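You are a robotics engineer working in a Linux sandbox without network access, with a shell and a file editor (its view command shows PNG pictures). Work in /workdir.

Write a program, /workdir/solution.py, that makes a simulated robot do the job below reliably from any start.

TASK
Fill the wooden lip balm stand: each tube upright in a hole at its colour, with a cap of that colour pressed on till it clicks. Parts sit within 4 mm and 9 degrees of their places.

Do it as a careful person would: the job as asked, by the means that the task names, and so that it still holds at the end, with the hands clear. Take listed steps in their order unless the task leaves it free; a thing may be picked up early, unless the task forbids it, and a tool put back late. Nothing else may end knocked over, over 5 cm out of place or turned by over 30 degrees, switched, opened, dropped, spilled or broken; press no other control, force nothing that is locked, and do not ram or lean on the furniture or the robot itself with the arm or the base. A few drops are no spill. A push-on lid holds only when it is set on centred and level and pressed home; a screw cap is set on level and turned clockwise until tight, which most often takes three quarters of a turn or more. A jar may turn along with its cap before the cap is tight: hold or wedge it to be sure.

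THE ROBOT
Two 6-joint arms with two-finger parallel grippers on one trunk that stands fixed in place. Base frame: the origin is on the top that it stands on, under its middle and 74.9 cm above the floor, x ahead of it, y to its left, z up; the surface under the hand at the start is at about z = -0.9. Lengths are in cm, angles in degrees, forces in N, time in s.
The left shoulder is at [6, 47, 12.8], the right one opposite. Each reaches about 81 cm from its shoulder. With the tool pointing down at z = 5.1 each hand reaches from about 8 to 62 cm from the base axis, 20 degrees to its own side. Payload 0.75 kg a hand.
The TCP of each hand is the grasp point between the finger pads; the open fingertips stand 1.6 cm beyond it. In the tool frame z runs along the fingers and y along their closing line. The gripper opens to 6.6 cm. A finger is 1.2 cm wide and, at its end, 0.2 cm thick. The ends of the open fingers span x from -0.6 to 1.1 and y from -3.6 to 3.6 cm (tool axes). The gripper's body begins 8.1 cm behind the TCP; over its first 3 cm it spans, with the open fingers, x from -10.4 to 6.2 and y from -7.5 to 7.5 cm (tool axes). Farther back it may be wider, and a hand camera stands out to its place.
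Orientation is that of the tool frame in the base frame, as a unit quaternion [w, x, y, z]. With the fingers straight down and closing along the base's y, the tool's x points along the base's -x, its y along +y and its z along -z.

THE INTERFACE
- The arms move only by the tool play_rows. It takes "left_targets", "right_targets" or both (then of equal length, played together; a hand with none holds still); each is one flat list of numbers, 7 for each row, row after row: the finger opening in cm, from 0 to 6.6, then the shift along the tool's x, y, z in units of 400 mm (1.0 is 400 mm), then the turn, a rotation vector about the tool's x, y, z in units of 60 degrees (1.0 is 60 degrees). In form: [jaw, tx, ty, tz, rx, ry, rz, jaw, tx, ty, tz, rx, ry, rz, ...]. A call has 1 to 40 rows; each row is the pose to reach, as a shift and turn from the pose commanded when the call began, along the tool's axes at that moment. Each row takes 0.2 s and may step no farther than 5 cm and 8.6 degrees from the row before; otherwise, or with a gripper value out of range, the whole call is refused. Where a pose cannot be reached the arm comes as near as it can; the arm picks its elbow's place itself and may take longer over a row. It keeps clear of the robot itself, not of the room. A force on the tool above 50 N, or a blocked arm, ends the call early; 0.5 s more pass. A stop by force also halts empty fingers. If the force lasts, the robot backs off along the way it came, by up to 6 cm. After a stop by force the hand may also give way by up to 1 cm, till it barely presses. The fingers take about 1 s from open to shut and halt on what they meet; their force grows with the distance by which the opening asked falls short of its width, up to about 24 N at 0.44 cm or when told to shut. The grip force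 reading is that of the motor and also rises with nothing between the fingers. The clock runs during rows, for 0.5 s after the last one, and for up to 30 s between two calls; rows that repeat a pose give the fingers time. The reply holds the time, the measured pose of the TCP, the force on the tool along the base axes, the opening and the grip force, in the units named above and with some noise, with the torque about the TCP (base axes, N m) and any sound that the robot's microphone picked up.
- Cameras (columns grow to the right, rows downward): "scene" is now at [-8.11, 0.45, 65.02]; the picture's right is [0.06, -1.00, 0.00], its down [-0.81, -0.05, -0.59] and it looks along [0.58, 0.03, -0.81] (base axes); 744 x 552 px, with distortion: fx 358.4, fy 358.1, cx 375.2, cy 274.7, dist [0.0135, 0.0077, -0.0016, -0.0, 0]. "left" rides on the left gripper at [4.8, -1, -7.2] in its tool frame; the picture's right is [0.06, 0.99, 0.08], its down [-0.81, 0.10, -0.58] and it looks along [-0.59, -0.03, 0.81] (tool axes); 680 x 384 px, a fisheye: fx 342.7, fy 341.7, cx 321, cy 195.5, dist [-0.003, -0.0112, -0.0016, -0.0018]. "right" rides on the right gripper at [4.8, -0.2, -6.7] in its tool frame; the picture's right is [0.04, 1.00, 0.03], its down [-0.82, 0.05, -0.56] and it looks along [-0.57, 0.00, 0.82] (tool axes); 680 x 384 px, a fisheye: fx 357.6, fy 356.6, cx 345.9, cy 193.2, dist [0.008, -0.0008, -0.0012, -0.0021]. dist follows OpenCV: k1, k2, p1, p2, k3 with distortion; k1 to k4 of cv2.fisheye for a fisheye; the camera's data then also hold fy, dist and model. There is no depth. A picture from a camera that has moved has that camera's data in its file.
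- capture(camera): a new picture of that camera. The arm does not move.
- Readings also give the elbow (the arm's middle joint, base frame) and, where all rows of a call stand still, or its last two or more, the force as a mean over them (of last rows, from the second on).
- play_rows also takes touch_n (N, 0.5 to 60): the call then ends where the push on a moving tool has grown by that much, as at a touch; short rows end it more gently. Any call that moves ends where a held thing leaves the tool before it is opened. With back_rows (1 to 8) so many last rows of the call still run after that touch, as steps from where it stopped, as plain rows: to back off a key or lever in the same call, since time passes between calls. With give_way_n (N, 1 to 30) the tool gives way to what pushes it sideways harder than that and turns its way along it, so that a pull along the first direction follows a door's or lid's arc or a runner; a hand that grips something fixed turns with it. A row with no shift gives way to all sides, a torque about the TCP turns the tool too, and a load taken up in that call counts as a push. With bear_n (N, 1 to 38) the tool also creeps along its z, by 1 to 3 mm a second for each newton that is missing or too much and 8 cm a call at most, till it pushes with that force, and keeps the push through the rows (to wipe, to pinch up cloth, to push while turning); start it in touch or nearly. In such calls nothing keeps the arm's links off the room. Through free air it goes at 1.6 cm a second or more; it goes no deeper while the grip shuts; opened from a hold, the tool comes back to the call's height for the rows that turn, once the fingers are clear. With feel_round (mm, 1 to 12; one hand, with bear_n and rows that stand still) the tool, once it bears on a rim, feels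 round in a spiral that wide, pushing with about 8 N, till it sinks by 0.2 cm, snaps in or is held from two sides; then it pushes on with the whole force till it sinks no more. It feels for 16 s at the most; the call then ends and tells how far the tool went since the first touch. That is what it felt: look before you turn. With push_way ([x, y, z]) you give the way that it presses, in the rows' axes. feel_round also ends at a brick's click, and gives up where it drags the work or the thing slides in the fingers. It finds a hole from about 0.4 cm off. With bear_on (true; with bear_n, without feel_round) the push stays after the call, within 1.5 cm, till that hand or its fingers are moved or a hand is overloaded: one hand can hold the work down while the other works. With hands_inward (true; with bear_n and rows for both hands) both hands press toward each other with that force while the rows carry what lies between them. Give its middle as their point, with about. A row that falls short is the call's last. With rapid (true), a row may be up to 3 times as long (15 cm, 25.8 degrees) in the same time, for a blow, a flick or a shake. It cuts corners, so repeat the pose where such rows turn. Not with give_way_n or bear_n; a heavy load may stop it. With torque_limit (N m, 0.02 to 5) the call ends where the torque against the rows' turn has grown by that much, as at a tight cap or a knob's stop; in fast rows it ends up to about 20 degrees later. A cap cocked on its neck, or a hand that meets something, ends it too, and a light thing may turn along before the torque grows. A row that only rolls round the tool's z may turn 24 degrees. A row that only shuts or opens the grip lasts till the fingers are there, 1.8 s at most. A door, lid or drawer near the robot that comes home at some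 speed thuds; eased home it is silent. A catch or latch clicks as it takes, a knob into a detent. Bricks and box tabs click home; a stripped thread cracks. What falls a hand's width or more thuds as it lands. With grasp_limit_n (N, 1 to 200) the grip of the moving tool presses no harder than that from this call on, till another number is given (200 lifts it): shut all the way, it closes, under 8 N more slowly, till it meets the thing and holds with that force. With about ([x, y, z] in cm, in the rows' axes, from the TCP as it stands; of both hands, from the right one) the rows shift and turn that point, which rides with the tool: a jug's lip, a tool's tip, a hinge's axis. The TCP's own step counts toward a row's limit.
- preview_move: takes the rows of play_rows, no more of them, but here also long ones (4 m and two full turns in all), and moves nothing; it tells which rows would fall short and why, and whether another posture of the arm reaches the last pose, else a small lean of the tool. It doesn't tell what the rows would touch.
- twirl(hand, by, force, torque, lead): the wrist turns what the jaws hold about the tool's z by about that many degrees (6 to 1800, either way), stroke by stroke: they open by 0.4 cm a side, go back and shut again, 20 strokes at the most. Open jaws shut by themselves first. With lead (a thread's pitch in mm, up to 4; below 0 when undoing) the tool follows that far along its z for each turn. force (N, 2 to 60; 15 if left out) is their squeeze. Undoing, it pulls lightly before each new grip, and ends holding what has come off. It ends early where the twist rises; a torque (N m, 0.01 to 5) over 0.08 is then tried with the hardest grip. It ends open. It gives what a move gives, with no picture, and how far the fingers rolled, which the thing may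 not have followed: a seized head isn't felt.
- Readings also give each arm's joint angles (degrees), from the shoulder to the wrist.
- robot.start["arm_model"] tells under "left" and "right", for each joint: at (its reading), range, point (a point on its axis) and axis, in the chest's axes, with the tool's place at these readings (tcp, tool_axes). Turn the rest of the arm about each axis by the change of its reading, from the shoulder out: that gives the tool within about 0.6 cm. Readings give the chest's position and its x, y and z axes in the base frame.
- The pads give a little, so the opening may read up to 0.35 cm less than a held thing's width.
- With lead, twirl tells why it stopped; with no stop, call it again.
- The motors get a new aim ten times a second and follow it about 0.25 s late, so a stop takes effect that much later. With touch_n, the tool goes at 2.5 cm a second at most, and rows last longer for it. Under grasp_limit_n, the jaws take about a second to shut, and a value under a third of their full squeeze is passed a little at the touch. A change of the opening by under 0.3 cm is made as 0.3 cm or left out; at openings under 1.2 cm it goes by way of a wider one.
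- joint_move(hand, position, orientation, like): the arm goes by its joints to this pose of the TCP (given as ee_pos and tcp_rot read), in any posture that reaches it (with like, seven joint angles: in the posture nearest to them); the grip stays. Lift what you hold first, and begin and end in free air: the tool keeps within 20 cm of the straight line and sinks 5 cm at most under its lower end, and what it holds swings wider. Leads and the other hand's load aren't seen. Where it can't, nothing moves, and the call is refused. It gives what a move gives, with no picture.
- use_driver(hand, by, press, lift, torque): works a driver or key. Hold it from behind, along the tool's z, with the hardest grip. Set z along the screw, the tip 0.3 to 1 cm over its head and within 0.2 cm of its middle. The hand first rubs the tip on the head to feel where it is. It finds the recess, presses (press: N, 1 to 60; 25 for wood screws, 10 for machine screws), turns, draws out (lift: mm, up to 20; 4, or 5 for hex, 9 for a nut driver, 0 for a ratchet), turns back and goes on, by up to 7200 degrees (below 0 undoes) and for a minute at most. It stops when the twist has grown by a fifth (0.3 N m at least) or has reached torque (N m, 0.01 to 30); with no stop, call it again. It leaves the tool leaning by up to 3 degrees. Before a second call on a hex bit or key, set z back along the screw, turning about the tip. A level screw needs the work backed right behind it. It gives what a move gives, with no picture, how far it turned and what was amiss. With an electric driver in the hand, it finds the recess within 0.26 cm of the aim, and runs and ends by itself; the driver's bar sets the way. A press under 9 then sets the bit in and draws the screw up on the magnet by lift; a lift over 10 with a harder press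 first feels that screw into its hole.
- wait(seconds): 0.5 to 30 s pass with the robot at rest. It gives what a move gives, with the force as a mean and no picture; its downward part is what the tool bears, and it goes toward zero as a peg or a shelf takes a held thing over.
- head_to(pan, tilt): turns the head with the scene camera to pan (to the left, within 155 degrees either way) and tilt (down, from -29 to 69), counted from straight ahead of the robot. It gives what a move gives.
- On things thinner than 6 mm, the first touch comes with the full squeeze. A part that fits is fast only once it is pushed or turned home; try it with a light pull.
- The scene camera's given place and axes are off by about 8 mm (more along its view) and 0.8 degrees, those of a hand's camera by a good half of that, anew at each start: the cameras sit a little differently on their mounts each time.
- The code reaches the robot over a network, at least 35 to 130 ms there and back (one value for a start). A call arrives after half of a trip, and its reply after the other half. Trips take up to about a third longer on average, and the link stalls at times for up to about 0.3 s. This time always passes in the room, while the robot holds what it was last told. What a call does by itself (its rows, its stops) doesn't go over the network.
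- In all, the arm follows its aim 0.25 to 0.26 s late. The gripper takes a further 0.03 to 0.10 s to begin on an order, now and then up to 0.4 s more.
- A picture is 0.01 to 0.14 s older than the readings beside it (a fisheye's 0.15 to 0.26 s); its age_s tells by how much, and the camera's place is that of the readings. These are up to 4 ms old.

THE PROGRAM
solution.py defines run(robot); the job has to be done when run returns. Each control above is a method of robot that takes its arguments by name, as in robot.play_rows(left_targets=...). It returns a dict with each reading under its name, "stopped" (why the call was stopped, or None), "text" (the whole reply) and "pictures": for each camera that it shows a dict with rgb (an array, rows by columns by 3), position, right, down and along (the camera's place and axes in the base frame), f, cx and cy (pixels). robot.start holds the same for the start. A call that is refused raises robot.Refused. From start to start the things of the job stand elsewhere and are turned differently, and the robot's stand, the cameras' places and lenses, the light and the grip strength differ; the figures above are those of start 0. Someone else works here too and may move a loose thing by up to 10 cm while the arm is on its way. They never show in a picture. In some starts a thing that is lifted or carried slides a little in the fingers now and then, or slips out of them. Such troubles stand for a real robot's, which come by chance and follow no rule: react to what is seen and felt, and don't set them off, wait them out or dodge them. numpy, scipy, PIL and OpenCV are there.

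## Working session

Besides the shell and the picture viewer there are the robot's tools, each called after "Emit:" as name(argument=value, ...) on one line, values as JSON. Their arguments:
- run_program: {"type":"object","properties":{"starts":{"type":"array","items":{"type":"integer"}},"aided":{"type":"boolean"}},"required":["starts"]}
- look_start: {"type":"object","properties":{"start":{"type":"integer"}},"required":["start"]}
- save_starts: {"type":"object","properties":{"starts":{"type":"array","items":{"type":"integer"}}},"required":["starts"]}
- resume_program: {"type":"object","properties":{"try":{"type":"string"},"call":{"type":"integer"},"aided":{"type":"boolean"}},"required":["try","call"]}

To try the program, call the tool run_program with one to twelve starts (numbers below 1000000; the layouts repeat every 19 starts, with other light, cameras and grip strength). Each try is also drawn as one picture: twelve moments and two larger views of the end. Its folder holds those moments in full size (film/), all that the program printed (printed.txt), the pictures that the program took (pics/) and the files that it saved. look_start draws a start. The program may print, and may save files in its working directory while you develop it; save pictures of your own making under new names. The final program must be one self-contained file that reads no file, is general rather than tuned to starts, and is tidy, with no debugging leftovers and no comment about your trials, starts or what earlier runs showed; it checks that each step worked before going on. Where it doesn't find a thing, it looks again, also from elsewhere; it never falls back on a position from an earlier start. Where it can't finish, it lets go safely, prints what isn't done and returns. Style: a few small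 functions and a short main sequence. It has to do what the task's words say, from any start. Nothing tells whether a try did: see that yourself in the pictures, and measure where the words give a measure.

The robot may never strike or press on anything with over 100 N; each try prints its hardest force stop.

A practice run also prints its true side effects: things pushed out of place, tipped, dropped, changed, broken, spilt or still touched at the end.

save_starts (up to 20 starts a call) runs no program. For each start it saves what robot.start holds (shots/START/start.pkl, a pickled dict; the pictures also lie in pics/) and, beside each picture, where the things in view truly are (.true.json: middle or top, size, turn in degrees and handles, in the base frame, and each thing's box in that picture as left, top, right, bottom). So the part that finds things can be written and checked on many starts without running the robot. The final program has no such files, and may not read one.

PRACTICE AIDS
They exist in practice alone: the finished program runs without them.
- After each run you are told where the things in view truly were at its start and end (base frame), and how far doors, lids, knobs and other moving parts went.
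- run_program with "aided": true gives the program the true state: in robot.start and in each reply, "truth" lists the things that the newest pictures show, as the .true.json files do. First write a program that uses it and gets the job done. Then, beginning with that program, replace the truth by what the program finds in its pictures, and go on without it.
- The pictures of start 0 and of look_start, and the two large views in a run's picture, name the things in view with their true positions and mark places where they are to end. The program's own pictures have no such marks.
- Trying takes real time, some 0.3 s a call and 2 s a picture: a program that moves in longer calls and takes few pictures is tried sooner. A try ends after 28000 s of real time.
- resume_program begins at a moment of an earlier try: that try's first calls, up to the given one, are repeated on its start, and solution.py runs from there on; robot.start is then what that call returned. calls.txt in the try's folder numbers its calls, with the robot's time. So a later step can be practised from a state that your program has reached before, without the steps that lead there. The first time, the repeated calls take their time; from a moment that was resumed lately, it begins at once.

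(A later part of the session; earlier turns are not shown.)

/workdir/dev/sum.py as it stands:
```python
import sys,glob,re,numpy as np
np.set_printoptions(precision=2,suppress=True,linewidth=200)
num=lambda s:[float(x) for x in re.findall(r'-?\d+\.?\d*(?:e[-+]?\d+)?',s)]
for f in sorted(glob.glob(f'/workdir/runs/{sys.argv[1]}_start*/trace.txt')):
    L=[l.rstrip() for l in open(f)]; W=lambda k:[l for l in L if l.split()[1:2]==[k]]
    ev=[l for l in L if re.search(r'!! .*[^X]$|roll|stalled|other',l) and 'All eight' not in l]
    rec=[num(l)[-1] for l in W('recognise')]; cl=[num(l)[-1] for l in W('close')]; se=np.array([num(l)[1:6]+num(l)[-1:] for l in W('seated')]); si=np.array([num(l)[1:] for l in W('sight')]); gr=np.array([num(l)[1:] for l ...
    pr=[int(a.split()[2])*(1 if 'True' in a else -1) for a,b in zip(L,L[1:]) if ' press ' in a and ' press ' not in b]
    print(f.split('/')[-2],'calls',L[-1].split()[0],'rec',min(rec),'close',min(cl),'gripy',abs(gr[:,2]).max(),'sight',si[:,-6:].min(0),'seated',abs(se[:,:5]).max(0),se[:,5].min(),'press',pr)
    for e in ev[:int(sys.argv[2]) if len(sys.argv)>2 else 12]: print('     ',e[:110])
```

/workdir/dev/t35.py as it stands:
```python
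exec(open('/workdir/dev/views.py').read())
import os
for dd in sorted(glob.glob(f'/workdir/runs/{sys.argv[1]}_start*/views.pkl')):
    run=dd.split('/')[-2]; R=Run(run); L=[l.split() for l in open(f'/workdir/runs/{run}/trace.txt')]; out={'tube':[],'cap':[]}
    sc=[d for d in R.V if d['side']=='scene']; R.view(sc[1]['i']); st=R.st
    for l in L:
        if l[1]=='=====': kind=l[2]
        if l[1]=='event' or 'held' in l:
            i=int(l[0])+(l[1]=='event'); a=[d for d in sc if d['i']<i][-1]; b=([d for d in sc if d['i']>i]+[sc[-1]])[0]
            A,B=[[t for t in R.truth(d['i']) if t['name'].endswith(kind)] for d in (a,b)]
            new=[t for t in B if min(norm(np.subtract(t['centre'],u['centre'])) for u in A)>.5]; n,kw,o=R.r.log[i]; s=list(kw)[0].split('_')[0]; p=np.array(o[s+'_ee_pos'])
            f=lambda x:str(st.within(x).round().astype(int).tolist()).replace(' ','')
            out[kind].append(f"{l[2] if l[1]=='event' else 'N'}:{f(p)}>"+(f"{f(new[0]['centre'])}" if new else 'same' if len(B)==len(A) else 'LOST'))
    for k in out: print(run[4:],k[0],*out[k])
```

Emit:
run_program(starts=[95,96,97,98,99,100,101,102], aided=true)

```text
start 95: the program ran to its end; ended at 3326 s after 1717 calls; force stops 0; side effects: lb tube5 on the floor; picture: runs/015_start95/film.png
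truly, at the start (base frame, cm): rose balm tube middle [28.1, 17.1, 3.5], turned 14.0 degrees; rose balm tube middle [32.7, 27.3, 3.5], turned 150.0 degrees; violet balm tube middle [27.5, 21.8, 3.5], turned 28.0 degrees; violet balm tube middle [26.9, 26.6, 3.5], turned 140.0 degrees; lime balm tube middle [33.8, 17.7, 3.5], turned 111.0 degrees; lime balm tube middle [33.2, 22.5, 3.5], turned -63.0 degrees; mango balm tube middle [26.4, 31.4, 3.5], turned -19.0 degrees; mango balm tube middle [32.1, 32.1, 3.5], turned 175.0 degrees; balm cap middle [42.5, -11.2, 0.9], turned 94.0 degrees; balm cap middle [27.8, -20.5, 0.9], turned -136.0 degrees; balm cap middle [39.8, -24.9, 0.9], turned 77.0 degrees; balm cap middle [39.2, -18.3, 0.9], turned -162.0 degrees; balm cap middle [37.9, -33.8, 0.9], turned 51.0 degrees; balm cap middle [41.0, -29.2, 0.9], turned 141.0 degrees; balm cap middle [34.3, -25.7, 0.9], turned -36.0 degrees; balm cap middle [26.0, -11.7, 0.9], turned -66.0 degrees
truly, at the end (base frame, cm): rose balm tube middle [30.4, 6.4, 4.3], turned 52.0 degrees; violet balm tube middle [31.0, 1.9, 4.3], turned 68.0 degrees; violet balm tube middle [35.5, 2.4, 4.3], turned 24.0 degrees; lime balm tube middle [31.5, -2.7, 4.3], turned 27.0 degrees; lime balm tube middle [36.1, -2.2, 4.3], turned -171.0 degrees; mango balm tube middle [32.1, -7.3, 4.3], turned 15.0 degrees; mango balm tube middle [36.7, -6.8, 4.3], turned -177.0 degrees; balm cap middle [30.4, 6.4, 7.1], turned 154.0 degrees; balm cap middle [27.8, -20.5, 0.9], turned -136.0 degrees; balm cap middle [31.0, 1.9, 7.1], turned 71.0 degrees; balm cap middle [35.5, 2.4, 7.1], turned 163.0 degrees; balm cap middle [36.1, -2.2, 7.1], turned 139.0 degrees; balm cap middle [31.5, -2.7, 7.1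], turned 118.0 degrees; balm cap middle [36.7, -6.8, 7.1], turned 42.0 degrees; balm cap middle [32.1, -7.3, 7.1], turned -14.0 degrees; lip balm work board middle [38.8, 0.4, 0.4], turned -83.0 degrees
tube 2: that is no tube
tube 2: the part is gone
tube 2: that is no tube
tube 2: that is no tube
tube 2: that is no tube
tube 2: that is no tube
Not done: tube 2, cap 2

start 96: the program ran to its end; ended at 2512 s after 1612 calls; force stops 0; side effects: none; picture: runs/015_start96/film.png
truly, at the start (base frame, cm): rose balm tube middle [30.6, 27.5, 3.6], turned -160.0 degrees; rose balm tube middle [36.3, 27.2, 3.6], turned -43.0 degrees; violet balm tube middle [36.0, 22.4, 3.6], turned -123.0 degrees; violet balm tube middle [30.3, 22.8, 3.6], turned -73.0 degrees; lime balm tube middle [35.8, 17.6, 3.6], turned -49.0 degrees; lime balm tube middle [35.5, 12.9, 3.6], turned 114.0 degrees; mango balm tube middle [30.0, 18.0, 3.6], turned -75.0 degrees; mango balm tube middle [29.7, 13.2, 3.6], turned 20.0 degrees; balm cap middle [31.1, -33.8, 1.0], turned -19.0 degrees; balm cap middle [31.7, -37.0, 1.0], turned -120.0 degrees; balm cap middle [28.0, -27.2, 1.0], turned 36.0 degrees; balm cap middle [25.0, -36.6, 1.0], turned 137.0 degrees; balm cap middle [25.1, -16.3, 1.0], turned 120.0 degrees; balm cap middle [35.1, -25.5, 1.0], turned 163.0 degrees; balm cap middle [24.7, -23.3, 1.0], turned -66.0 degrees; balm cap middle [37.9, -20.5, 1.0], turned 118.0 degrees
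truly, at the end (base frame, cm): rose balm tube middle [30.1, 2.1, 4.4], turned -130.0 degrees; rose balm tube middle [34.8, 1.7, 4.4], turned -32.0 degrees; violet balm tube middle [34.5, -2.9, 4.4], turned 154.0 degrees; violet balm tube middle [29.8, -2.5, 4.4], turned -49.0 degrees; lime balm tube middle [34.3, -7.5, 4.4], turned -96.0 degrees; lime balm tube middle [29.6, -7.2, 4.4], turned 49.0 degrees; mango balm tube middle [29.4, -11.8, 4.4], turned -158.0 degrees; mango balm tube middle [34.0, -12.0, 4.4], turned 43.0 degrees; balm cap middle [34.8, 1.7, 7.1], turned 97.0 degrees; balm cap middle [30.1, 2.1, 7.1], turned -146.0 degrees; balm cap middle [34.5, -2.9, 7.1], turned -105.0 degrees; balm cap middle [29.8, -2.5, 7.1], turned -95.0 degrees; balm cap middle [29.6, -7.2, 7.1], turned 151.0 degrees; balm cap middle [34.3, -7.5, 7.1], turned 128.0 degrees; balm cap middle [34.0, -12.0, 7.1], turned -121.0 degrees; balm cap middle [29.4, -11.8, 7.1], turned 83.0 degrees
tube 6: the tube does not go in
tube 6: the tube does not go in
All eight tubes are in the stand and capped.

start 97: the program ran to its end; ended at 3183 s after 1779 calls; force stops 0; side effects: none; picture: runs/015_start97/film.png
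truly, at the start (base frame, cm): mango balm tube middle [30.5, 18.0, 3.7], turned -10.0 degrees; mango balm tube middle [30.0, 22.6, 3.7], turned -178.0 degrees; lime balm tube middle [24.0, 26.6, 3.7], turned 83.0 degrees; lime balm tube middle [29.5, 27.2, 3.7], turned 71.0 degrees; rose balm tube middle [31.0, 13.4, 3.7], turned -49.0 degrees; rose balm tube middle [25.5, 12.8, 3.7], turned 143.0 degrees; violet balm tube middle [25.0, 17.4, 3.7], turned -149.0 degrees; violet balm tube middle [24.5, 22.0, 3.7], turned -113.0 degrees; balm cap middle [31.9, -32.7, 1.2], turned -67.0 degrees; balm cap middle [35.2, -40.4, 1.2], turned -122.0 degrees; balm cap middle [29.6, -23.5, 1.2], turned 134.0 degrees; balm cap middle [39.0, -13.6, 1.2], turned -89.0 degrees; balm cap middle [24.0, -15.0, 1.2], turned -48.0 degrees; balm cap middle [33.9, -26.9, 1.2], turned -142.0 degrees; balm cap middle [24.8, -40.5, 1.2], turned 141.0 degrees; balm cap middle [36.9, -22.6, 1.2], turned 103.0 degrees
truly, at the end (base frame, cm): mango balm tube middle [27.7, 2.4, 4.5], turned -23.0 degrees; mango balm tube middle [32.1, 2.8, 4.5], turned -161.0 degrees; lime balm tube middle [32.7, -1.6, 4.5], turned 86.0 degrees; lime balm tube middle [28.1, -2.1, 4.5], turned 4.0 degrees; rose balm tube middle [33.1, -6.1, 4.5], turned -178.0 degrees; rose balm tube middle [28.6, -6.6, 4.5], turned 67.0 degrees; violet balm tube middle [33.5, -10.4, 4.5], turned 72.0 degrees; violet balm tube middle [29.2, -10.8, 4.5], turned -99.0 degrees; balm cap middle [32.1, 2.8, 7.1], turned -161.0 degrees; balm cap middle [27.7, 2.4, 7.1], turned -5.0 degrees; balm cap middle [28.1, -2.1, 7.1], turned 95.0 degrees; balm cap middle [32.7, -1.6, 7.1], turned -152.0 degrees; balm cap middle [33.1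, -6.1, 7.1], turned -117.0 degrees; balm cap middle [28.6, -6.6, 7.1], turned -64.0 degrees; balm cap middle [33.5, -10.4, 7.1], turned -59.0 degrees; balm cap middle [29.2, -10.8, 7.1], turned -175.0 degrees
cap 8: the fingers are blocked
cap 8: the fingers are blocked
cap 8: the fingers are blocked
cap 8: the fingers are blocked
cap 8: the fingers are blocked
cap 8: the fingers are blocked
All eight tubes are in the stand and capped.

start 98: the program ran to its end; ended at 2685 s after 1596 calls; force stops 0; side effects: none; picture: runs/015_start98/film.png
truly, at the start (base frame, cm): rose balm tube middle [34.5, 31.1, 3.9], turned 121.0 degrees; rose balm tube middle [28.7, 26.4, 3.9], turned -56.0 degrees; violet balm tube middle [28.8, 36.1, 3.9], turned -78.0 degrees; violet balm tube middle [28.6, 21.6, 3.9], turned 34.0 degrees; lime balm tube middle [34.4, 21.5, 3.9], turned 33.0 degrees; lime balm tube middle [34.6, 36.0, 3.9], turned 12.0 degrees; mango balm tube middle [34.4, 26.3, 3.9], turned -172.0 degrees; mango balm tube middle [28.7, 31.2, 3.9], turned -91.0 degrees; balm cap middle [22.8, -11.7, 1.3], turned -125.0 degrees; balm cap middle [31.1, -25.1, 1.3], turned -102.0 degrees; balm cap middle [22.2, -20.9, 1.3], turned -53.0 degrees; balm cap middle [20.9, -17.7, 1.3], turned -174.0 degrees; balm cap middle [31.2, -28.2, 1.3], turned -170.0 degrees; balm cap middle [34.0, -19.3, 1.3], turned 141.0 degrees; balm cap middle [22.6, -34.2, 1.3], turned 144.0 degrees; balm cap middle [38.7, -13.9, 1.3], turned 50.0 degrees
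truly, at the end (base frame, cm): rose balm tube middle [34.1, 10.6, 4.7], turned 56.0 degrees; rose balm tube middle [29.4, 10.7, 4.7], turned -13.0 degrees; violet balm tube middle [29.4, 6.0, 4.7], turned -139.0 degrees; violet balm tube middle [33.9, 6.0, 4.7], turned -43.0 degrees; lime balm tube middle [33.8, 1.2, 4.7], turned -14.0 degrees; lime balm tube middle [29.2, 1.4, 4.7], turned 26.0 degrees; mango balm tube middle [29.3, -3.2, 4.7], turned -159.0 degrees; mango balm tube middle [33.8, -3.4, 4.7], turned -65.0 degrees; balm cap middle [34.1, 10.6, 7.4], turned 77.0 degrees; balm cap middle [29.4, 10.7, 7.4], turned -134.0 degrees; balm cap middle [33.9, 6.0, 7.4], turned 6.0 degrees; balm cap middle [29.4, 6.0, 7.4], turned 72.0 degrees; balm cap middle [33.8, 1.2, 7.4], turned 156.0 degrees; balm cap middle [29.2, 1.4, 7.4], turned -152.0 degrees; balm cap middle [33.8, -3.4, 7.4], turned -27.0 degrees; balm cap middle [29.3, -3.2, 7.4], turned 106.0 degrees
cap 2: the part is gone
All eight tubes are in the stand and capped.

start 99: the program ran to its end; ended at 2331 s after 1457 calls; force stops 0; side effects: none; picture: runs/015_start99/film.png
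truly, at the start (base frame, cm): mango balm tube middle [32.7, 14.0, 3.6], turned 38.0 degrees; mango balm tube middle [32.6, 28.7, 3.6], turned 119.0 degrees; violet balm tube middle [32.7, 18.9, 3.6], turned 121.0 degrees; violet balm tube middle [32.6, 23.8, 3.6], turned -151.0 degrees; rose balm tube middle [26.9, 14.0, 3.6], turned -119.0 degrees; rose balm tube middle [26.8, 18.9, 3.6], turned 83.0 degrees; lime balm tube middle [26.7, 28.6, 3.6], turned 80.0 degrees; lime balm tube middle [26.7, 23.7, 3.6], turned -143.0 degrees; balm cap middle [33.9, -28.9, 0.9], turned -14.0 degrees; balm cap middle [25.0, -16.8, 0.9], turned 131.0 degrees; balm cap middle [36.0, -20.3, 0.9], turned 157.0 degrees; balm cap middle [31.0, -35.1, 0.9], turned -22.0 degrees; balm cap middle [26.0, -34.2, 0.9], turned -44.0 degrees; balm cap middle [31.2, -39.7, 0.9], turned -54.0 degrees; balm cap middle [24.6, -27.3, 0.9], turned 176.0 degrees; balm cap middle [40.4, -24.3, 0.9], turned -37.0 degrees
truly, at the end (base frame, cm): mango balm tube middle [33.1, 2.8, 4.4], turned 46.0 degrees; mango balm tube middle [28.4, 2.8, 4.4], turned 105.0 degrees; violet balm tube middle [33.0, -1.9, 4.4], turned 43.0 degrees; violet balm tube middle [28.3, -1.9, 4.4], turned -122.0 degrees; rose balm tube middle [32.9, -6.6, 4.4], turned 176.0 degrees; rose balm tube middle [28.3, -6.5, 4.4], turned -13.0 degrees; lime balm tube middle [28.2, -11.2, 4.4], turned 84.0 degrees; lime balm tube middle [32.9, -11.3, 4.4], turned 168.0 degrees; balm cap middle [33.1, 2.8, 7.2], turned 90.0 degrees; balm cap middle [28.4, 2.8, 7.2], turned 85.0 degrees; balm cap middle [28.3, -1.9, 7.2], turned 132.0 degrees; balm cap middle [33.0, -1.9, 7.2], turned -101.0 degrees; balm cap middle [32.9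, -6.6, 7.2], turned 72.0 degrees; balm cap middle [28.3, -6.5, 7.2], turned 62.0 degrees; balm cap middle [32.9, -11.3, 7.2], turned -100.0 degrees; balm cap middle [28.2, -11.2, 7.2], turned -59.0 degrees
All eight tubes are in the stand and capped.

start 100: the program ran to its end; ended at 2960 s after 1560 calls; force stops 0; side effects: none; picture: runs/015_start100/film.png
truly, at the start (base frame, cm): rose balm tube middle [36.4, 23.1, 4.2], turned 157.0 degrees; rose balm tube middle [30.9, 28.5, 4.2], turned 134.0 degrees; violet balm tube middle [36.0, 18.2, 4.2], turned 34.0 degrees; violet balm tube middle [30.5, 23.6, 4.2], turned -128.0 degrees; lime balm tube middle [36.8, 28.0, 4.2], turned 94.0 degrees; lime balm tube middle [37.2, 32.9, 4.2], turned 175.0 degrees; mango balm tube middle [31.3, 33.4, 4.2], turned -12.0 degrees; mango balm tube middle [30.1, 18.6, 4.2], turned -153.0 degrees; balm cap middle [21.6, -11.3, 1.5], turned -66.0 degrees; balm cap middle [33.5, -23.3, 1.5], turned -147.0 degrees; balm cap middle [25.2, -29.3, 1.5], turned -79.0 degrees; balm cap middle [28.3, -37.9, 1.5], turned -68.0 degrees; balm cap middle [31.0, -25.2, 1.5], turned 92.0 degrees; balm cap middle [17.0, -21.9, 0.6], turned 131.0 degrees; balm cap middle [16.0, -30.4, 0.6], turned 149.0 degrees; balm cap middle [32.6, -18.0, 1.5], turned -93.0 degrees
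truly, at the end (base frame, cm): rose balm tube middle [35.2, 7.0, 5.0], turned 164.0 degrees; rose balm tube middle [30.5, 7.4, 5.0], turned 171.0 degrees; violet balm tube middle [30.1, 2.7, 5.0], turned 135.0 degrees; violet balm tube middle [34.8, 2.2, 5.0], turned -118.0 degrees; lime balm tube middle [29.6, -2.0, 5.0], turned -4.0 degrees; lime balm tube middle [34.4, -2.4, 5.0], turned 179.0 degrees; mango balm tube middle [33.8, -7.2, 5.0], turned -132.0 degrees; mango balm tube middle [29.2, -6.8, 5.0], turned 130.0 degrees; balm cap middle [35.2, 7.0, 7.9], turned 126.0 degrees; balm cap middle [30.5, 7.4, 7.9], turned -168.0 degrees; balm cap middle [34.8, 2.2, 7.9], turned 12.0 degrees; balm cap middle [30.1, 2.7, 7.9], turned -107.0 degrees; balm cap middle [29.6, -2.0, 7.9], turned 108.0 degrees; balm cap middle [34.4, -2.4, 7.9], turned -157.0 degrees; balm cap middle [17.5, -41.4, 0.6], turned 63.0 degrees; balm cap middle [29.2, -6.8, 7.9], turned -167.0 degrees
cap 8: the arm falls short
cap 8: the arm falls short
cap 8: the arm falls short
cap 8: the arm falls short
cap 8: the arm falls short
cap 8: the arm falls short
Not done: cap 8

start 101: the program ran to its end; ended at 3460 s after 1809 calls; force stops 0; side effects: none; picture: runs/015_start101/film.png
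truly, at the start (base frame, cm): mango balm tube middle [21.8, 26.0, 4.4], turned -107.0 degrees; mango balm tube middle [21.5, 31.0, 4.4], turned 96.0 degrees; rose balm tube middle [27.8, 26.3, 4.4], turned -74.0 degrees; rose balm tube middle [27.5, 31.3, 4.4], turned 7.0 degrees; violet balm tube middle [22.1, 21.0, 4.4], turned 140.0 degrees; violet balm tube middle [28.3, 16.4, 4.4], turned 2.0 degrees; lime balm tube middle [22.4, 16.0, 4.4], turned -152.0 degrees; lime balm tube middle [28.1, 21.3, 4.4], turned 18.0 degrees; balm cap middle [21.1, -17.8, 1.7], turned -31.0 degrees; balm cap middle [22.2, -30.7, 1.7], turned 174.0 degrees; balm cap middle [26.4, -25.0, 1.7], turned -177.0 degrees; balm cap middle [33.9, -20.4, 1.7], turned -125.0 degrees; balm cap middle [29.9, -15.8, 1.7], turned 150.0 degrees; balm cap middle [30.3, -35.0, 1.7], turned 176.0 degrees; balm cap middle [29.3, -31.0, 1.7], turned 40.0 degrees; balm cap middle [29.4, -22.3, 1.7], turned -71.0 degrees
truly, at the end (base frame, cm): mango balm tube middle [24.2, 4.8, 5.2], turned 180.0 degrees; mango balm tube middle [29.0, 4.9, 5.2], turned 76.0 degrees; rose balm tube middle [29.2, 0.2, 5.2], turned -132.0 degrees; rose balm tube middle [24.4, -0.2, 5.2], turned 55.0 degrees; violet balm tube middle [29.5, -4.6, 5.2], turned -172.0 degrees; violet balm tube middle [24.8, -4.8, 5.2], turned 13.0 degrees; lime balm tube middle [29.8, -9.4, 5.2], turned -136.0 degrees; lime balm tube middle [25.1, -9.8, 5.2], turned -61.0 degrees; balm cap middle [29.0, 4.9, 8.1], turned 32.0 degrees; balm cap middle [24.2, 4.8, 8.1], turned 102.0 degrees; balm cap middle [24.4, -0.2, 8.1], turned -107.0 degrees; balm cap middle [29.2, 0.2, 8.1], turned 114.0 degrees; balm cap middle [24.8, -4.8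, 8.1], turned 111.0 degrees; balm cap middle [29.5, -4.6, 8.1], turned 47.0 degrees; balm cap middle [25.1, -9.8, 8.1], turned -6.0 degrees; balm cap middle [29.7, -9.7, 9.0], turned -116.0 degrees
cap 8: the part is gone
cap 8: the part is gone
cap 8: the part is gone
cap 8: the part is gone
cap 8: the part is gone
cap 8: the part is gone
Not done: cap 8

start 102: the program ran to its end; ended at 2739 s after 1599 calls; force stops 0; side effects: none; picture: runs/015_start102/film.png
truly, at the start (base frame, cm): mango balm tube middle [28.5, 15.0, 3.9], turned -13.0 degrees; mango balm tube middle [34.5, 15.3, 3.9], turned 177.0 degrees; lime balm tube middle [28.0, 25.0, 3.9], turned 71.0 degrees; lime balm tube middle [27.8, 29.9, 3.9], turned -152.0 degrees; rose balm tube middle [33.8, 30.2, 3.9], turned -133.0 degrees; rose balm tube middle [28.3, 20.0, 3.9], turned 159.0 degrees; violet balm tube middle [34.3, 20.3, 3.9], turned 164.0 degrees; violet balm tube middle [34.0, 25.3, 3.9], turned 107.0 degrees; balm cap middle [36.3, -20.1, 1.2], turned -127.0 degrees; balm cap middle [25.0, -30.2, 1.2], turned -60.0 degrees; balm cap middle [35.4, -29.9, 1.2], turned -126.0 degrees; balm cap middle [32.0, -40.9, 1.2], turned -66.0 degrees; balm cap middle [37.3, -24.2, 1.2], turned -31.0 degrees; balm cap middle [32.4, -32.3, 1.2], turned 108.0 degrees; balm cap middle [28.1, -25.3, 1.2], turned -14.0 degrees; balm cap middle [30.1, -19.0, 1.2], turned -81.0 degrees
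truly, at the end (base frame, cm): mango balm tube middle [30.2, 3.8, 4.7], turned 18.0 degrees; mango balm tube middle [34.9, 3.9, 4.7], turned -174.0 degrees; lime balm tube middle [30.3, -1.0, 4.7], turned 114.0 degrees; lime balm tube middle [35.1, -0.9, 4.7], turned 5.0 degrees; rose balm tube middle [35.4, -5.5, 4.7], turned -130.0 degrees; rose balm tube middle [30.6, -5.8, 4.7], turned -177.0 degrees; violet balm tube middle [35.6, -10.3, 4.7], turned -62.0 degrees; violet balm tube middle [30.8, -10.5, 4.7], turned 99.0 degrees; balm cap middle [30.2, 3.8, 7.6], turned 102.0 degrees; balm cap middle [34.9, 3.9, 7.6], turned 29.0 degrees; balm cap middle [35.1, -0.9, 7.6], turned -131.0 degrees; balm cap middle [30.3, -1.0, 7.6], turned -100.0 degrees; balm cap middle [30.6, -5.8, 7.6], turned -179.0 degrees; balm cap middle [35.4, -5.5, 7.6], turned 6.0 degrees; balm cap middle [35.6, -10.3, 7.6], turned -60.0 degrees; balm cap middle [30.8, -10.5, 7.6], turned -127.0 degrees
tube 4: the fingers are blocked
All eight tubes are in the stand and capped.
```

```bash
cd /workdir
python3 dev/sum.py 015 14; python3 dev/t35.py 015
```

```text
015_start100 calls 1560 rec 0.72 close 0.63 gripy 0.29 sight [0.4  0.36 0.   0.54 0.72 0.46] seated [0.29 0.12 0.27 1.04 0.59] 0.15 press [14, 14, 10, 14, 10, 18, 14]
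      1214 stalled [0.05 0.06 0.06] [-2.  -1.1  3.5]
      1291 !! cap 8: the arm falls short
      1297 !! cap 8: the arm falls short
      1321 !! cap 8: the arm falls short
      1345 !! cap 8: the arm falls short
      1367 !! cap 8: the arm falls short
      1391 !! cap 8: the arm falls short
      1415 !! cap 8: the arm falls short
      1437 !! cap 8: the arm falls short
      1459 !! cap 8: the arm falls short
      1481 !! cap 8: the arm falls short
      1507 !! cap 8: the arm falls short
      1534 !! cap 8: the arm falls short
      1558 !! cap 8: the arm falls short
015_start101 calls 1809 rec 0.71 close 0.65 gripy 0.18 sight [0.42 0.42 0.07 0.51 0.77 0.49] seated [0.34 0.19 0.41 1.32 1.7 ] 0.06 press [30, 30, 26, 26, 30, 26, 22]
      1501 !! cap 8: the part is gone
      1510 !! cap 8: the part is gone
      1537 !! cap 8: the part is gone
      1564 !! cap 8: the part is gone
      1591 !! cap 8: the part is gone
      1618 !! cap 8: the part is gone
      1645 !! cap 8: the part is gone
      1672 !! cap 8: the part is gone
      1699 !! cap 8: the part is gone
      1726 !! cap 8: the part is gone
      1753 !! cap 8: the part is gone
      1780 !! cap 8: the part is gone
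      1807 !! cap 8: the part is gone
      1809 !! Not done: cap 8
015_start102 calls 1599 rec 0.7 close 0.59 gripy 0.18 sight [0.42 0.38 0.   0.61 0.77 0.35] seated [0.26 0.19 0.32 1.17 0.78] 0.08 press [6, 10, 6, 6, 6, 10, 10, 6]
      268 !! tube 4: the fingers are blocked
015_start95 calls 1717 rec 0.74 close 0.6 gripy 0.15 sight [0.42 0.26 0.43 0.47 0.73 0.48] seated [0.21 0.23 0.2  0.91 2.1 ] 0.04 press [18, 14, 22, 26, 14, 26, 22]
      161 !! tube 2: that is no tube
      188 !! tube 2: the part is gone
      197 !! tube 2: that is no tube
      206 !! tube 2: that is no tube
      233 !! tube 2: that is no tube
      392 stalled [ 0.12 -0.14  0.07] [-0.1  0.6  5.5]
      814 !! tube 2: that is no tube
      841 !! tube 2: that is no tube
      868 !! tube 2: that is no tube
      895 !! tube 2: that is no tube
      922 !! tube 2: that is no tube
      949 !! tube 2: that is no tube
      976 !! tube 2: that is no tube
      1003 !! tube 2: that is no tube
015_start96 calls 1612 rec 0.68 close 0.62 gripy 0.2 sight [0.19 0.3  0.   0.27 0.64 0.34] seated [0.34 0.15 0.06 0.88 0.56] 0.04 press [6, 10, 6, 10, 6, 6, 6]
      539 stalled [ 0.12 -0.09 -0.04] [-2.2  3.9  5.4]
      556 stalled [ 0.12 -0.04 -0.07] [-0.7  3.9  3.3]
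      579 stalled [ 0.01 -0.03 -0.05] [-3.2  5.2  5.6]
      594 stalled [ 0.13 -0.1   0.01] [-1.8  2.5  5.1]
      614 stalled [ 0.01 -0.05 -0.02] [-2.   4.3  6.4]
      615 !! tube 6: the tube does not go in
      685 stalled [ 0.04 -0.13  0.01] [0.2 0.7 5.4]
      710 stalled [ 0.12 -0.15 -0.04] [-3.7  5.2  4.3]
      731 stalled [-0.04  0.06 -0.05] [-1.9  5.9  4.7]
      750 stalled [ 0.12 -0.1  -0.02] [0.  2.4 4.5]
      753 other 34 38
      753 other 34 34
      753 other 34 45
      759 other 44 44
015_start97 calls 1779 rec 0.67 close 0.67 gripy 0.18 sight [0.38 0.35 0.   0.5  0.75 0.33] seated [0.36 0.32 0.28 1.24 1.33] 0.08 press [14, 18, 14, 22, 14, 18, 26, 10]
      940 stalled [ 0.08  0.18 -0.07] [0.2 0.3 6.9]
      1400 !! cap 8: the fingers are blocked
      1454 !! cap 8: the fingers are blocked
      1509 !! cap 8: the fingers are blocked
      1564 !! cap 8: the fingers are blocked
      1618 !! cap 8: the fingers are blocked
      1672 !! cap 8: the fingers are blocked
015_start98 calls 1596 rec 0.74 close 0.65 gripy 0.16 sight [0.44 0.39 0.1  0.39 0.78 0.34] seated [0.32 0.21 0.44 0.97 0.76] 0.06 press [10, 22, 22, 14, 10, 14, 10, 10]
      800 !! cap 2: the part is gone
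      1075 stalled [ 0.12  0.03 -0.04] [ 0.1 -1.6  7.1]
015_start99 calls 1457 rec 0.66 close 0.66 gripy 0.26 sight [0.35 0.32 0.   0.2  0.76 0.39] seated [0.16 0.43 0.21 2.27 0.62] 0.06 press [26, 30, 26, 30, 30, 26, 26, 30]
      539 stalled [ 0.07 -0.09 -0.02] [-0.8  2.9  4.5]
      710 stalled [0.05 0.03 0.13] [-2.1 -4.1  6.6]
      1286 stalled [ 0.05  0.07 -0.13] [-0.6 -1.4  4.8]
start100 t 19:[-2,3,7]>[-3,2,1]
start100 c 17:[6,-1,9]>[7,-7,-2] 24:[-2,-2,9]>[-5,-2,1] 11:[-3,-6,9]>[2,-21,-2] 6:[-12,-27,9]>[-11,-41,-3]
start101 t 3:[-8,30,8]>[-1,34,0] 22:[4,13,8]>[-2,13,0] 7:[6,16,8]>[7,22,0] 5:[6,8,7]>[6,13,0] 16:[5,-2,7]>[6,3,0]
start101 c 24:[2,7,9]>[6,6,-2] 5:[5,-12,9]>[6,-19,-2] 1:[1,-31,10]>same 23:[2,-3,8]>[4,-2,2] 15:[2,-7,9]>[2,-7,5]
start102 t 0:[-2,8,6]>[-2,7,1] 3:[-7,30,7]>[-10,33,-2] 10:[-9,19,10]>[-13,25,-3] 17:[-7,-3,7]>[-7,2,0]
start102 c 15:[-7,-3,9]>[-9,-8,-2] 20:[-7,-3,8]>[-14,-6,-3] 13:[0,-25,3]>[0,-21,-2] 9:[-8,-18,9]>[-4,-17,-2] 7:[7,-26,9]>[2,-28,-2]
start95 t 18:[-2,7,6]>[-112,-45,-77] 0:[-6,27,6]>same 11:[6,1,6]>[7,7,0] 22:[4,-7,4]>[7,-3,0]
start95 c 15:[2,7,10]>[5,12,-3] 2:[2,-25,8]>[2,-25,-3] 6:[-5,-29,9]>[0,-30,-3]
start96 t 4:[7,26,6]>[7,32,0] 0:[6,28,6]>same 0:[3,20,6]>same
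start96 c 12:[7,-15,8]>[6,-21,-3] 13:[7,-10,8]>[6,-19,-3] 15:[-2,-2,8]>[-2,-2,4] 0:[-2,-7,7]>[-2,-7,4]
start97 t 8:[3,11,8]>[6,16,0] 23:[2,4,7]>[6,4,0] 18:[2,-1,7]>[2,-3,1] 23:[-2,-5,7]>[-6,-12,-3] 13:[0,-16,3]>[-3,-14,-2]
start97 c 2:[-3,-29,9]>[-4,-28,-2] 15:[4,-2,8]>[6,-4,-2] 6:[-6,-28,8]>[-9,-34,-2]
start98 t 8:[8,15,7]>[7,20,0] 6:[7,14,7]>[7,17,0] 13:[-7,12,7]>[-7,19,0] 12:[6,-2,7]>[7,2,0]
start98 c 7:[2,-15,9]>[-3,-16,-2] 21:[-1,3,7]>[-8,-3,-2] 19:[7,-6,8]>[6,-13,-2] 23:[3,-7,7]>[5,-17,-2]
start99 t 15:[0,9,6]>[5,13,0] 8:[-9,9,7]>[-9,16,0] 24:[0,-7,5]>[0,-5,1]
start99 c 20:[-9,-2,8]>[-14,-15,-3] 4:[-7,-20,2]>[-12,-19,-3] 12:[5,-18,9]>[4,-25,-3] 0:[-4,-7,8]>[-4,-7,4]
```

```bash
cd /workdir && awk '$1>=500 && $1<=860' runs/015_start96/trace.txt | cut -c1-170
```

```text
518 down [0.02 0.15 0.04]
519 gripped 1.39 [ 0.97 -0.07  1.86] [-0.57  0.   -0.82]
524 sight [-0.05  0.64  0.95] [ 0.26 -0.06 -0.26] [ 0.04 -4.77] [0.38 0.34] [0. 1.] 0.82 0.86
530 sight [-0.09  0.14  0.46] [ 0.16  0.02 -0.  ] [-0.93 -2.44] [0.35 0.33] [0.   0.67] 0.76 0.57
532 lined [ 0.09 -0.09  0.63]
539 stalled [ 0.12 -0.09 -0.04] [-2.2  3.9  5.4]
542 sight [-0.07  0.13  1.4 ] [ 0.01 -0.08 -0.05] [-0.47  1.09] [0.38 0.33] [0. 1.] 0.78 0.86
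548 sight [-0.01  0.09  0.21] [0.01 0.19 0.01] [-1.01 -0.14] [0.23 0.33] [0.  0.5] 0.71 0.43
551 lined [ 0.02 -0.05  0.3 ]
556 stalled [ 0.12 -0.04 -0.07] [-0.7  3.9  3.3]
559 sight [-0.17 -0.08  1.35] [-0.07 -0.14 -0.02] [0.47 2.22] [0.34 0.35] [0. 1.] 0.78 0.86
566 sight [-0.08 -0.06  0.59] [0.02 0.01 0.06] [0.08 1.  ] [0.3  0.34] [0.   0.77] 0.78 0.66
574 lined [ 0.03 -0.1   0.62]
579 stalled [ 0.01 -0.03 -0.05] [-3.2  5.2  5.6]
582 sight [-0.12  0.12  1.31] [-0.05 -0.02 -0.02] [-0.61  1.61] [0.38 0.33] [0. 1.] 0.78 0.86
587 sight [0.07 0.02 0.33] [-0.06  0.13  0.03] [-0.96  0.43] [0.32 0.32] [0.  0.6] 0.75 0.51
588 lined [ 0.07 -0.05  0.45]
594 stalled [ 0.13 -0.1   0.01] [-1.8  2.5  5.1]
597 sight [-0.01 -0.4   1.66] [-0.07 -0.11  0.07] [-0.52  4.66] [0.5  0.35] [0. 1.] 0.8 0.86
602 sight [-0.06  0.25  0.54] [ 0.13  0.03 -0.06] [-0.4  -1.43] [0.29 0.34] [0.  0.8] 0.76 0.69
606 lined [ 0.05 -0.1   0.73]
614 stalled [ 0.01 -0.05 -0.02] [-2.   4.3  6.4]
615 !! tube 6: the tube does not go in
629 ===== tube 5
630 loose rrvvLllMMmm [31.72 -5.3   3.5  -3.53  1.  ]
636 seated [-0.04 -0.08  0.03  0.16 -0.25 -0.  ] [0.07 0.   0.01] 0.04
638 ===== tube 5
639 loose rrvvLllMMmm [31.72 -5.3   3.5  -3.52  1.  ]
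639 found tube [10.5  19.75  0.3 ] [0.0, 9.3, 9.3]
647 recognise tube lime [10.9  19.94 -0.01] 0 0.89
647 plan 0 to 0 [ 2.3  -2.3   4.23] lean 35 [-52.  33.  91.  43.  40. -80.] [-57.  49.  61. -27.  43.  49.]
651 close 3.2 [-0.06  0.05  0.08  0.01  0.37 -0.  ] 93 0.89
662 down [-0.02 -0.05  0.05]
663 gripped 1.42 [0.85 0.11 1.86] [-0.58 -0.   -0.82]
668 sight [0.11 0.34 1.18] [0.02 0.01 0.02] [-1.67 -1.39] [0.33 0.37] [0. 1.] 0.75 0.86
673 sight [-0.02  0.11  0.37] [0.12 0.04 0.01] [-0.73 -4.  ] [0.28 0.32] [0.   0.63] 0.73 0.54
678 lined [ 0.09 -0.08  0.57]
685 stalled [ 0.04 -0.13  0.01] [0.2 0.7 5.4]
688 sight [-0.12  0.15  1.24] [-0.01  0.   -0.04] [-0.64  1.  ] [0.31 0.3 ] [0. 1.] 0.7 0.86
693 sight [-0.07  0.04  0.4 ] [0.1  0.05 0.01] [-0.72 -0.73] [0.25 0.33] [0.   0.63] 0.71 0.54
705 lined [ 0.06 -0.08  0.56]
710 stalled [ 0.12 -0.15 -0.04] [-3.7  5.2  4.3]
713 sight [ 0.08 -0.39  1.52] [-0.13 -0.13  0.03] [-0.1   4.36] [0.36 0.33] [0. 1.] 0.73 0.86
719 sight [0.09 0.11 0.58] [0.1  0.09 0.01] [-0.19 -1.68] [0.28 0.38] [0.   0.83] 0.77 0.71
725 lined [ 0.1  -0.11  0.81]
731 stalled [-0.04  0.06 -0.05] [-1.9  5.9  4.7]
734 sight [-0.12 -0.04  0.94] [ 0.06 -0.03 -0.06] [-0.72 -1.16] [0.32 0.32] [0. 1.] 0.75 0.86
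740 sight [0.09 0.19 0.15] [ 0.09  0.23 -0.02] [-5.31 -0.91] [0.19 0.38] [0.  0.4] 0.72 0.34
745 lined [ 0.   -0.02  0.28]
750 stalled [ 0.12 -0.1  -0.02] [0.  2.4 4.5]
753 other 34 38
753 other 34 34
753 other 34 45
753 sight [-0.36  0.1   1.37] [-0.02 -0.11 -0.01] [0.51 1.28] [0.23 0.35] [0. 1.] 0.64 0.86
759 other 44 44
759 other 44 37
759 other 44 44
759 sight [ 0.12 -0.05  0.42] [0.04 0.12 0.  ] [-1.5   0.88] [0.21 0.38] [0.   0.67] 0.7 0.57
763 lined [ 0.01 -0.08  0.52]
770 stalled [ 0.12 -0.09 -0.07] [-0.8  3.1  5.6]
771 !! tube 6: the tube does not go in
790 ===== tube 6
791 loose rrvvLllMMmm [31.71 -5.32  3.5  -3.46  1.  ]
791 found tube [-3.25 22.75  0.31] [0.0, 0.0, 9.3, 9.3]
799 recognise tube mango [-3.28 22.92  0.4 ] 0 0.74
799 plan 0 to 0 [-2.3  -6.91  4.23] lean 35 [-66.  14. 118.  51.  38. -95.] [-64.  51.  56. -22.  43.  38.]
803 close 3.2 [ 0.07 -0.12 -0.13 -0.21 -0.65  0.  ] 70 0.82
819 down [0.01 0.01 0.1 ]
820 gripped 1.42 [ 0.75 -0.2   1.81] [-0.56  0.   -0.83]
825 sight [0.11 0.49 1.16] [ 0.36 -0.12 -0.19] [ 0.53 -4.42] [0.41 0.44] [0. 1.] 0.88 0.86
834 sight [-0.17 -0.01  0.26] [ 0.22 -0.05  0.18] [-1.19  2.75] [0.35 0.45] [0.   0.53] 0.91 0.46
853 lined [ 0.02 -0.02  0.06]
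```

```bash
cd /workdir && awk '$1>=1330 && $1<=1470' runs/015_start97/trace.txt | cut -c1-190;  awk '$1>=1670 && $1<=1720' runs/015_start97/trace.txt | cut -c1-190; echo; awk '$1>=1265 && $1<=1325' runs/015_start100/trace.txt | cut -c1-190; echo;  awk '$1>=1430 && $1<=1540' runs/015_start101/trace.txt | cut -c1-190
```

```text
1330 loose v [30.95 -5.18  3.5   6.23  0.96]
1330 found cap [-10.   -37.25  -2.32] [0.0]
1338 recognise cap violet [-10.25 -37.04  -2.26] 1 0.92
1338 plan 1 to 0 [ 2.27 -6.93  4.8 ] lean 15 [   2.    0.  135.   17.   52. -127.] [ 51.  25.  90.   3.  50. -11.]
1343 close 3.2 [-0.02  0.13 -0.08 -0.03  0.19  0.  ] 44 0.85
1353 down [ 0.09 -0.15  0.08]
1354 gripped 1.52 [0.25 0.02 1.38] [-0.27  0.01 -0.96]
1355 event 6
1356 !! cap 8: X
1358 ===== cap 7
1359 loose v [30.96 -5.18  3.5   6.27  0.96]
1367 seated [-0.07 -0.32 -0.21  0.23  0.06  0.  ] [0.18 0.16 0.16] 0.16
1369 ===== cap 7
1370 loose v [30.95 -5.18  3.5   6.29  0.96]
1370 found cap [ -9.75 -35.5   -2.32] [1.0]
1376 recognise cap violet [ -9.58 -35.36  -2.33] 92 0.93
1376 plan 88 to 0 [ 2.27 -6.93  4.8 ] lean 40 [-30.  10. 146.  59.  57.  27.] [ 38.  21. 104.  52.  40. -89.]
1380 close 3.2 [ 0.06 -0.02 -0.08  0.21 -0.05  0.34] 42 0.84
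1400 !! cap 8: the fingers are blocked
1403 ===== cap 7
1404 loose v [30.95 -5.18  3.5   6.23  0.96]
1424 found cap [ -9.75 -35.5   -2.32] [2.0, 2.0]
1430 recognise cap violet [ -9.56 -35.31  -2.31] 92 0.9
1430 plan 88 to 0 [ 2.27 -6.93  4.8 ] lean 40 [-30.  11. 147.  60.  57.  27.] [ 38.  21. 104.  52.  40. -89.]
1434 close 3.2 [ 0.07 -0.04 -0.15  0.17 -0.04  0.4 ] 44 0.85
1454 !! cap 8: the fingers are blocked
1458 ===== cap 7
1459 loose v [30.95 -5.18  3.5   6.27  0.96]
1672 !! cap 8: the fingers are blocked
1675 ===== cap 7
1676 loose v [30.95 -5.19  3.5   6.23  0.96]
1696 found cap [ -9.5  -35.5   -2.32] [7.0, 7.0]
1702 recognise cap violet [ -9.48 -35.32  -2.29] 90 0.92
1702 plan 90 to 0 [ -2.  -20.   -1.4] lean 45 [ -23.   14.  138.   49.   63. -131.] [ 68.  27. 115. -54.  60. -45.]
1706 close 3.2 [ 0.01 -0.    0.01  0.15 -0.04 -0.04] 38 0.8
1719 down [0.16 0.05 0.32]
1720 gripped 1.52 [0.17 0.12 1.6 ] [ 0.71  0.01 -0.7 ]

1271 down [0.12 0.01 0.06]
1272 gripped 1.6 [ 0.3  -0.09  1.42] [-0.27  0.01 -0.96]
1273 event 6
1274 !! cap 8: X
1276 ===== cap 7
1277 loose m [32.21 -0.35  3.5  -5.4   1.03]
1285 seated [-0.04  0.06 -0.14 -1.04  0.16  0.  ] [0.36 0.22 0.14] 0.23
1287 ===== cap 7
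1288 loose m [32.19 -0.35  3.5  -5.51  1.03]
1288 found cap [-10.5  -41.75  -3.27] [0.0]
1291 !! cap 8: the arm falls short
1293 ===== cap 7
1294 loose m [32.19 -0.35  3.5  -5.49  1.03]
1294 found cap [-10.5  -41.75  -3.27] [1.0]
1297 !! cap 8: the arm falls short
1299 ===== cap 7
1300 loose m [32.2  -0.35  3.5  -5.51  1.03]
1318 found cap [-10.5  -41.75  -3.27] [2.0, 2.0]
1321 !! cap 8: the arm falls short
1323 ===== cap 7
1324 loose m [32.19 -0.35  3.5  -5.54  1.03]

1434 press 6 [-0.8  2.7  6.2] [-0.02 -0.1  -0.1 ] False
1435 press 10 [1.2 2.6 9.1] [-0.01 -0.09 -0.12] False
1436 press 14 [-0.8  1.1 14.2] [ 0.01 -0.1  -0.15] False
1437 press 18 [ 0.   0.8 19.1] [ 0.04 -0.08 -0.17] False
1438 press 22 [-0.5  2.2 19.7] [ 0.   -0.08 -0.29] True
1443 seated [ 0.08 -0.04 -0.05 -0.37  0.29 -0.  ] [0.78 0.88] 0.81
1445 ===== cap 7
1446 loose l [27.37 -2.96  3.5   4.29  1.04]
1446 found cap [  1.5  -19.75  -2.38] [0.0]
1454 recognise cap lime [  1.24 -19.42  -2.39] 0 0.97
1454 plan 0 to 0 [ 2.36 -6.94  4.79] lean 15 [ 37.  18. 114.  20.  44. -81.] [56. 23. 92.  1. 50. -4.]
1458 close 3.2 [ 0.06  0.    0.01 -0.08 -0.02 -0.  ] 50 0.91
1478 down [-0.04  0.01  0.02]
1479 gripped 1.67 [ 0.35 -0.11  1.42] [-0.25  0.02 -0.97]
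1480 event 15
1481 !! cap 8: X
1483 ===== cap 7
1484 loose l [27.36 -2.95  3.5   4.38  1.04]
1492 seated [ 0.02 -0.06 -0.18  1.32 -0.61 -0.  ] [0.52 0.42 0.32] 0.41
1494 ===== cap 7
1495 loose l [27.37 -2.95  3.5   4.39  1.04]
1495 found cap [ 8.   -9.75 -2.38] [0.0]
1501 !! cap 8: the part is gone
1503 ===== cap 7
1504 loose l [27.36 -2.95  3.5   4.38  1.04]
1504 found cap [ 8.   -9.75 -2.38] [1.0]
1510 !! cap 8: the part is gone
1512 ===== cap 7
1513 loose l [27.36 -2.95  3.5   4.37  1.04]
1531 found cap [  7.5  -21.    -2.38] [2.0, 0.0, 0.0, 0.0, 2.0]
1537 !! cap 8: the part is gone
1539 ===== cap 7
1540 loose l [27.37 -2.95  3.5   4.36  1.04]
```

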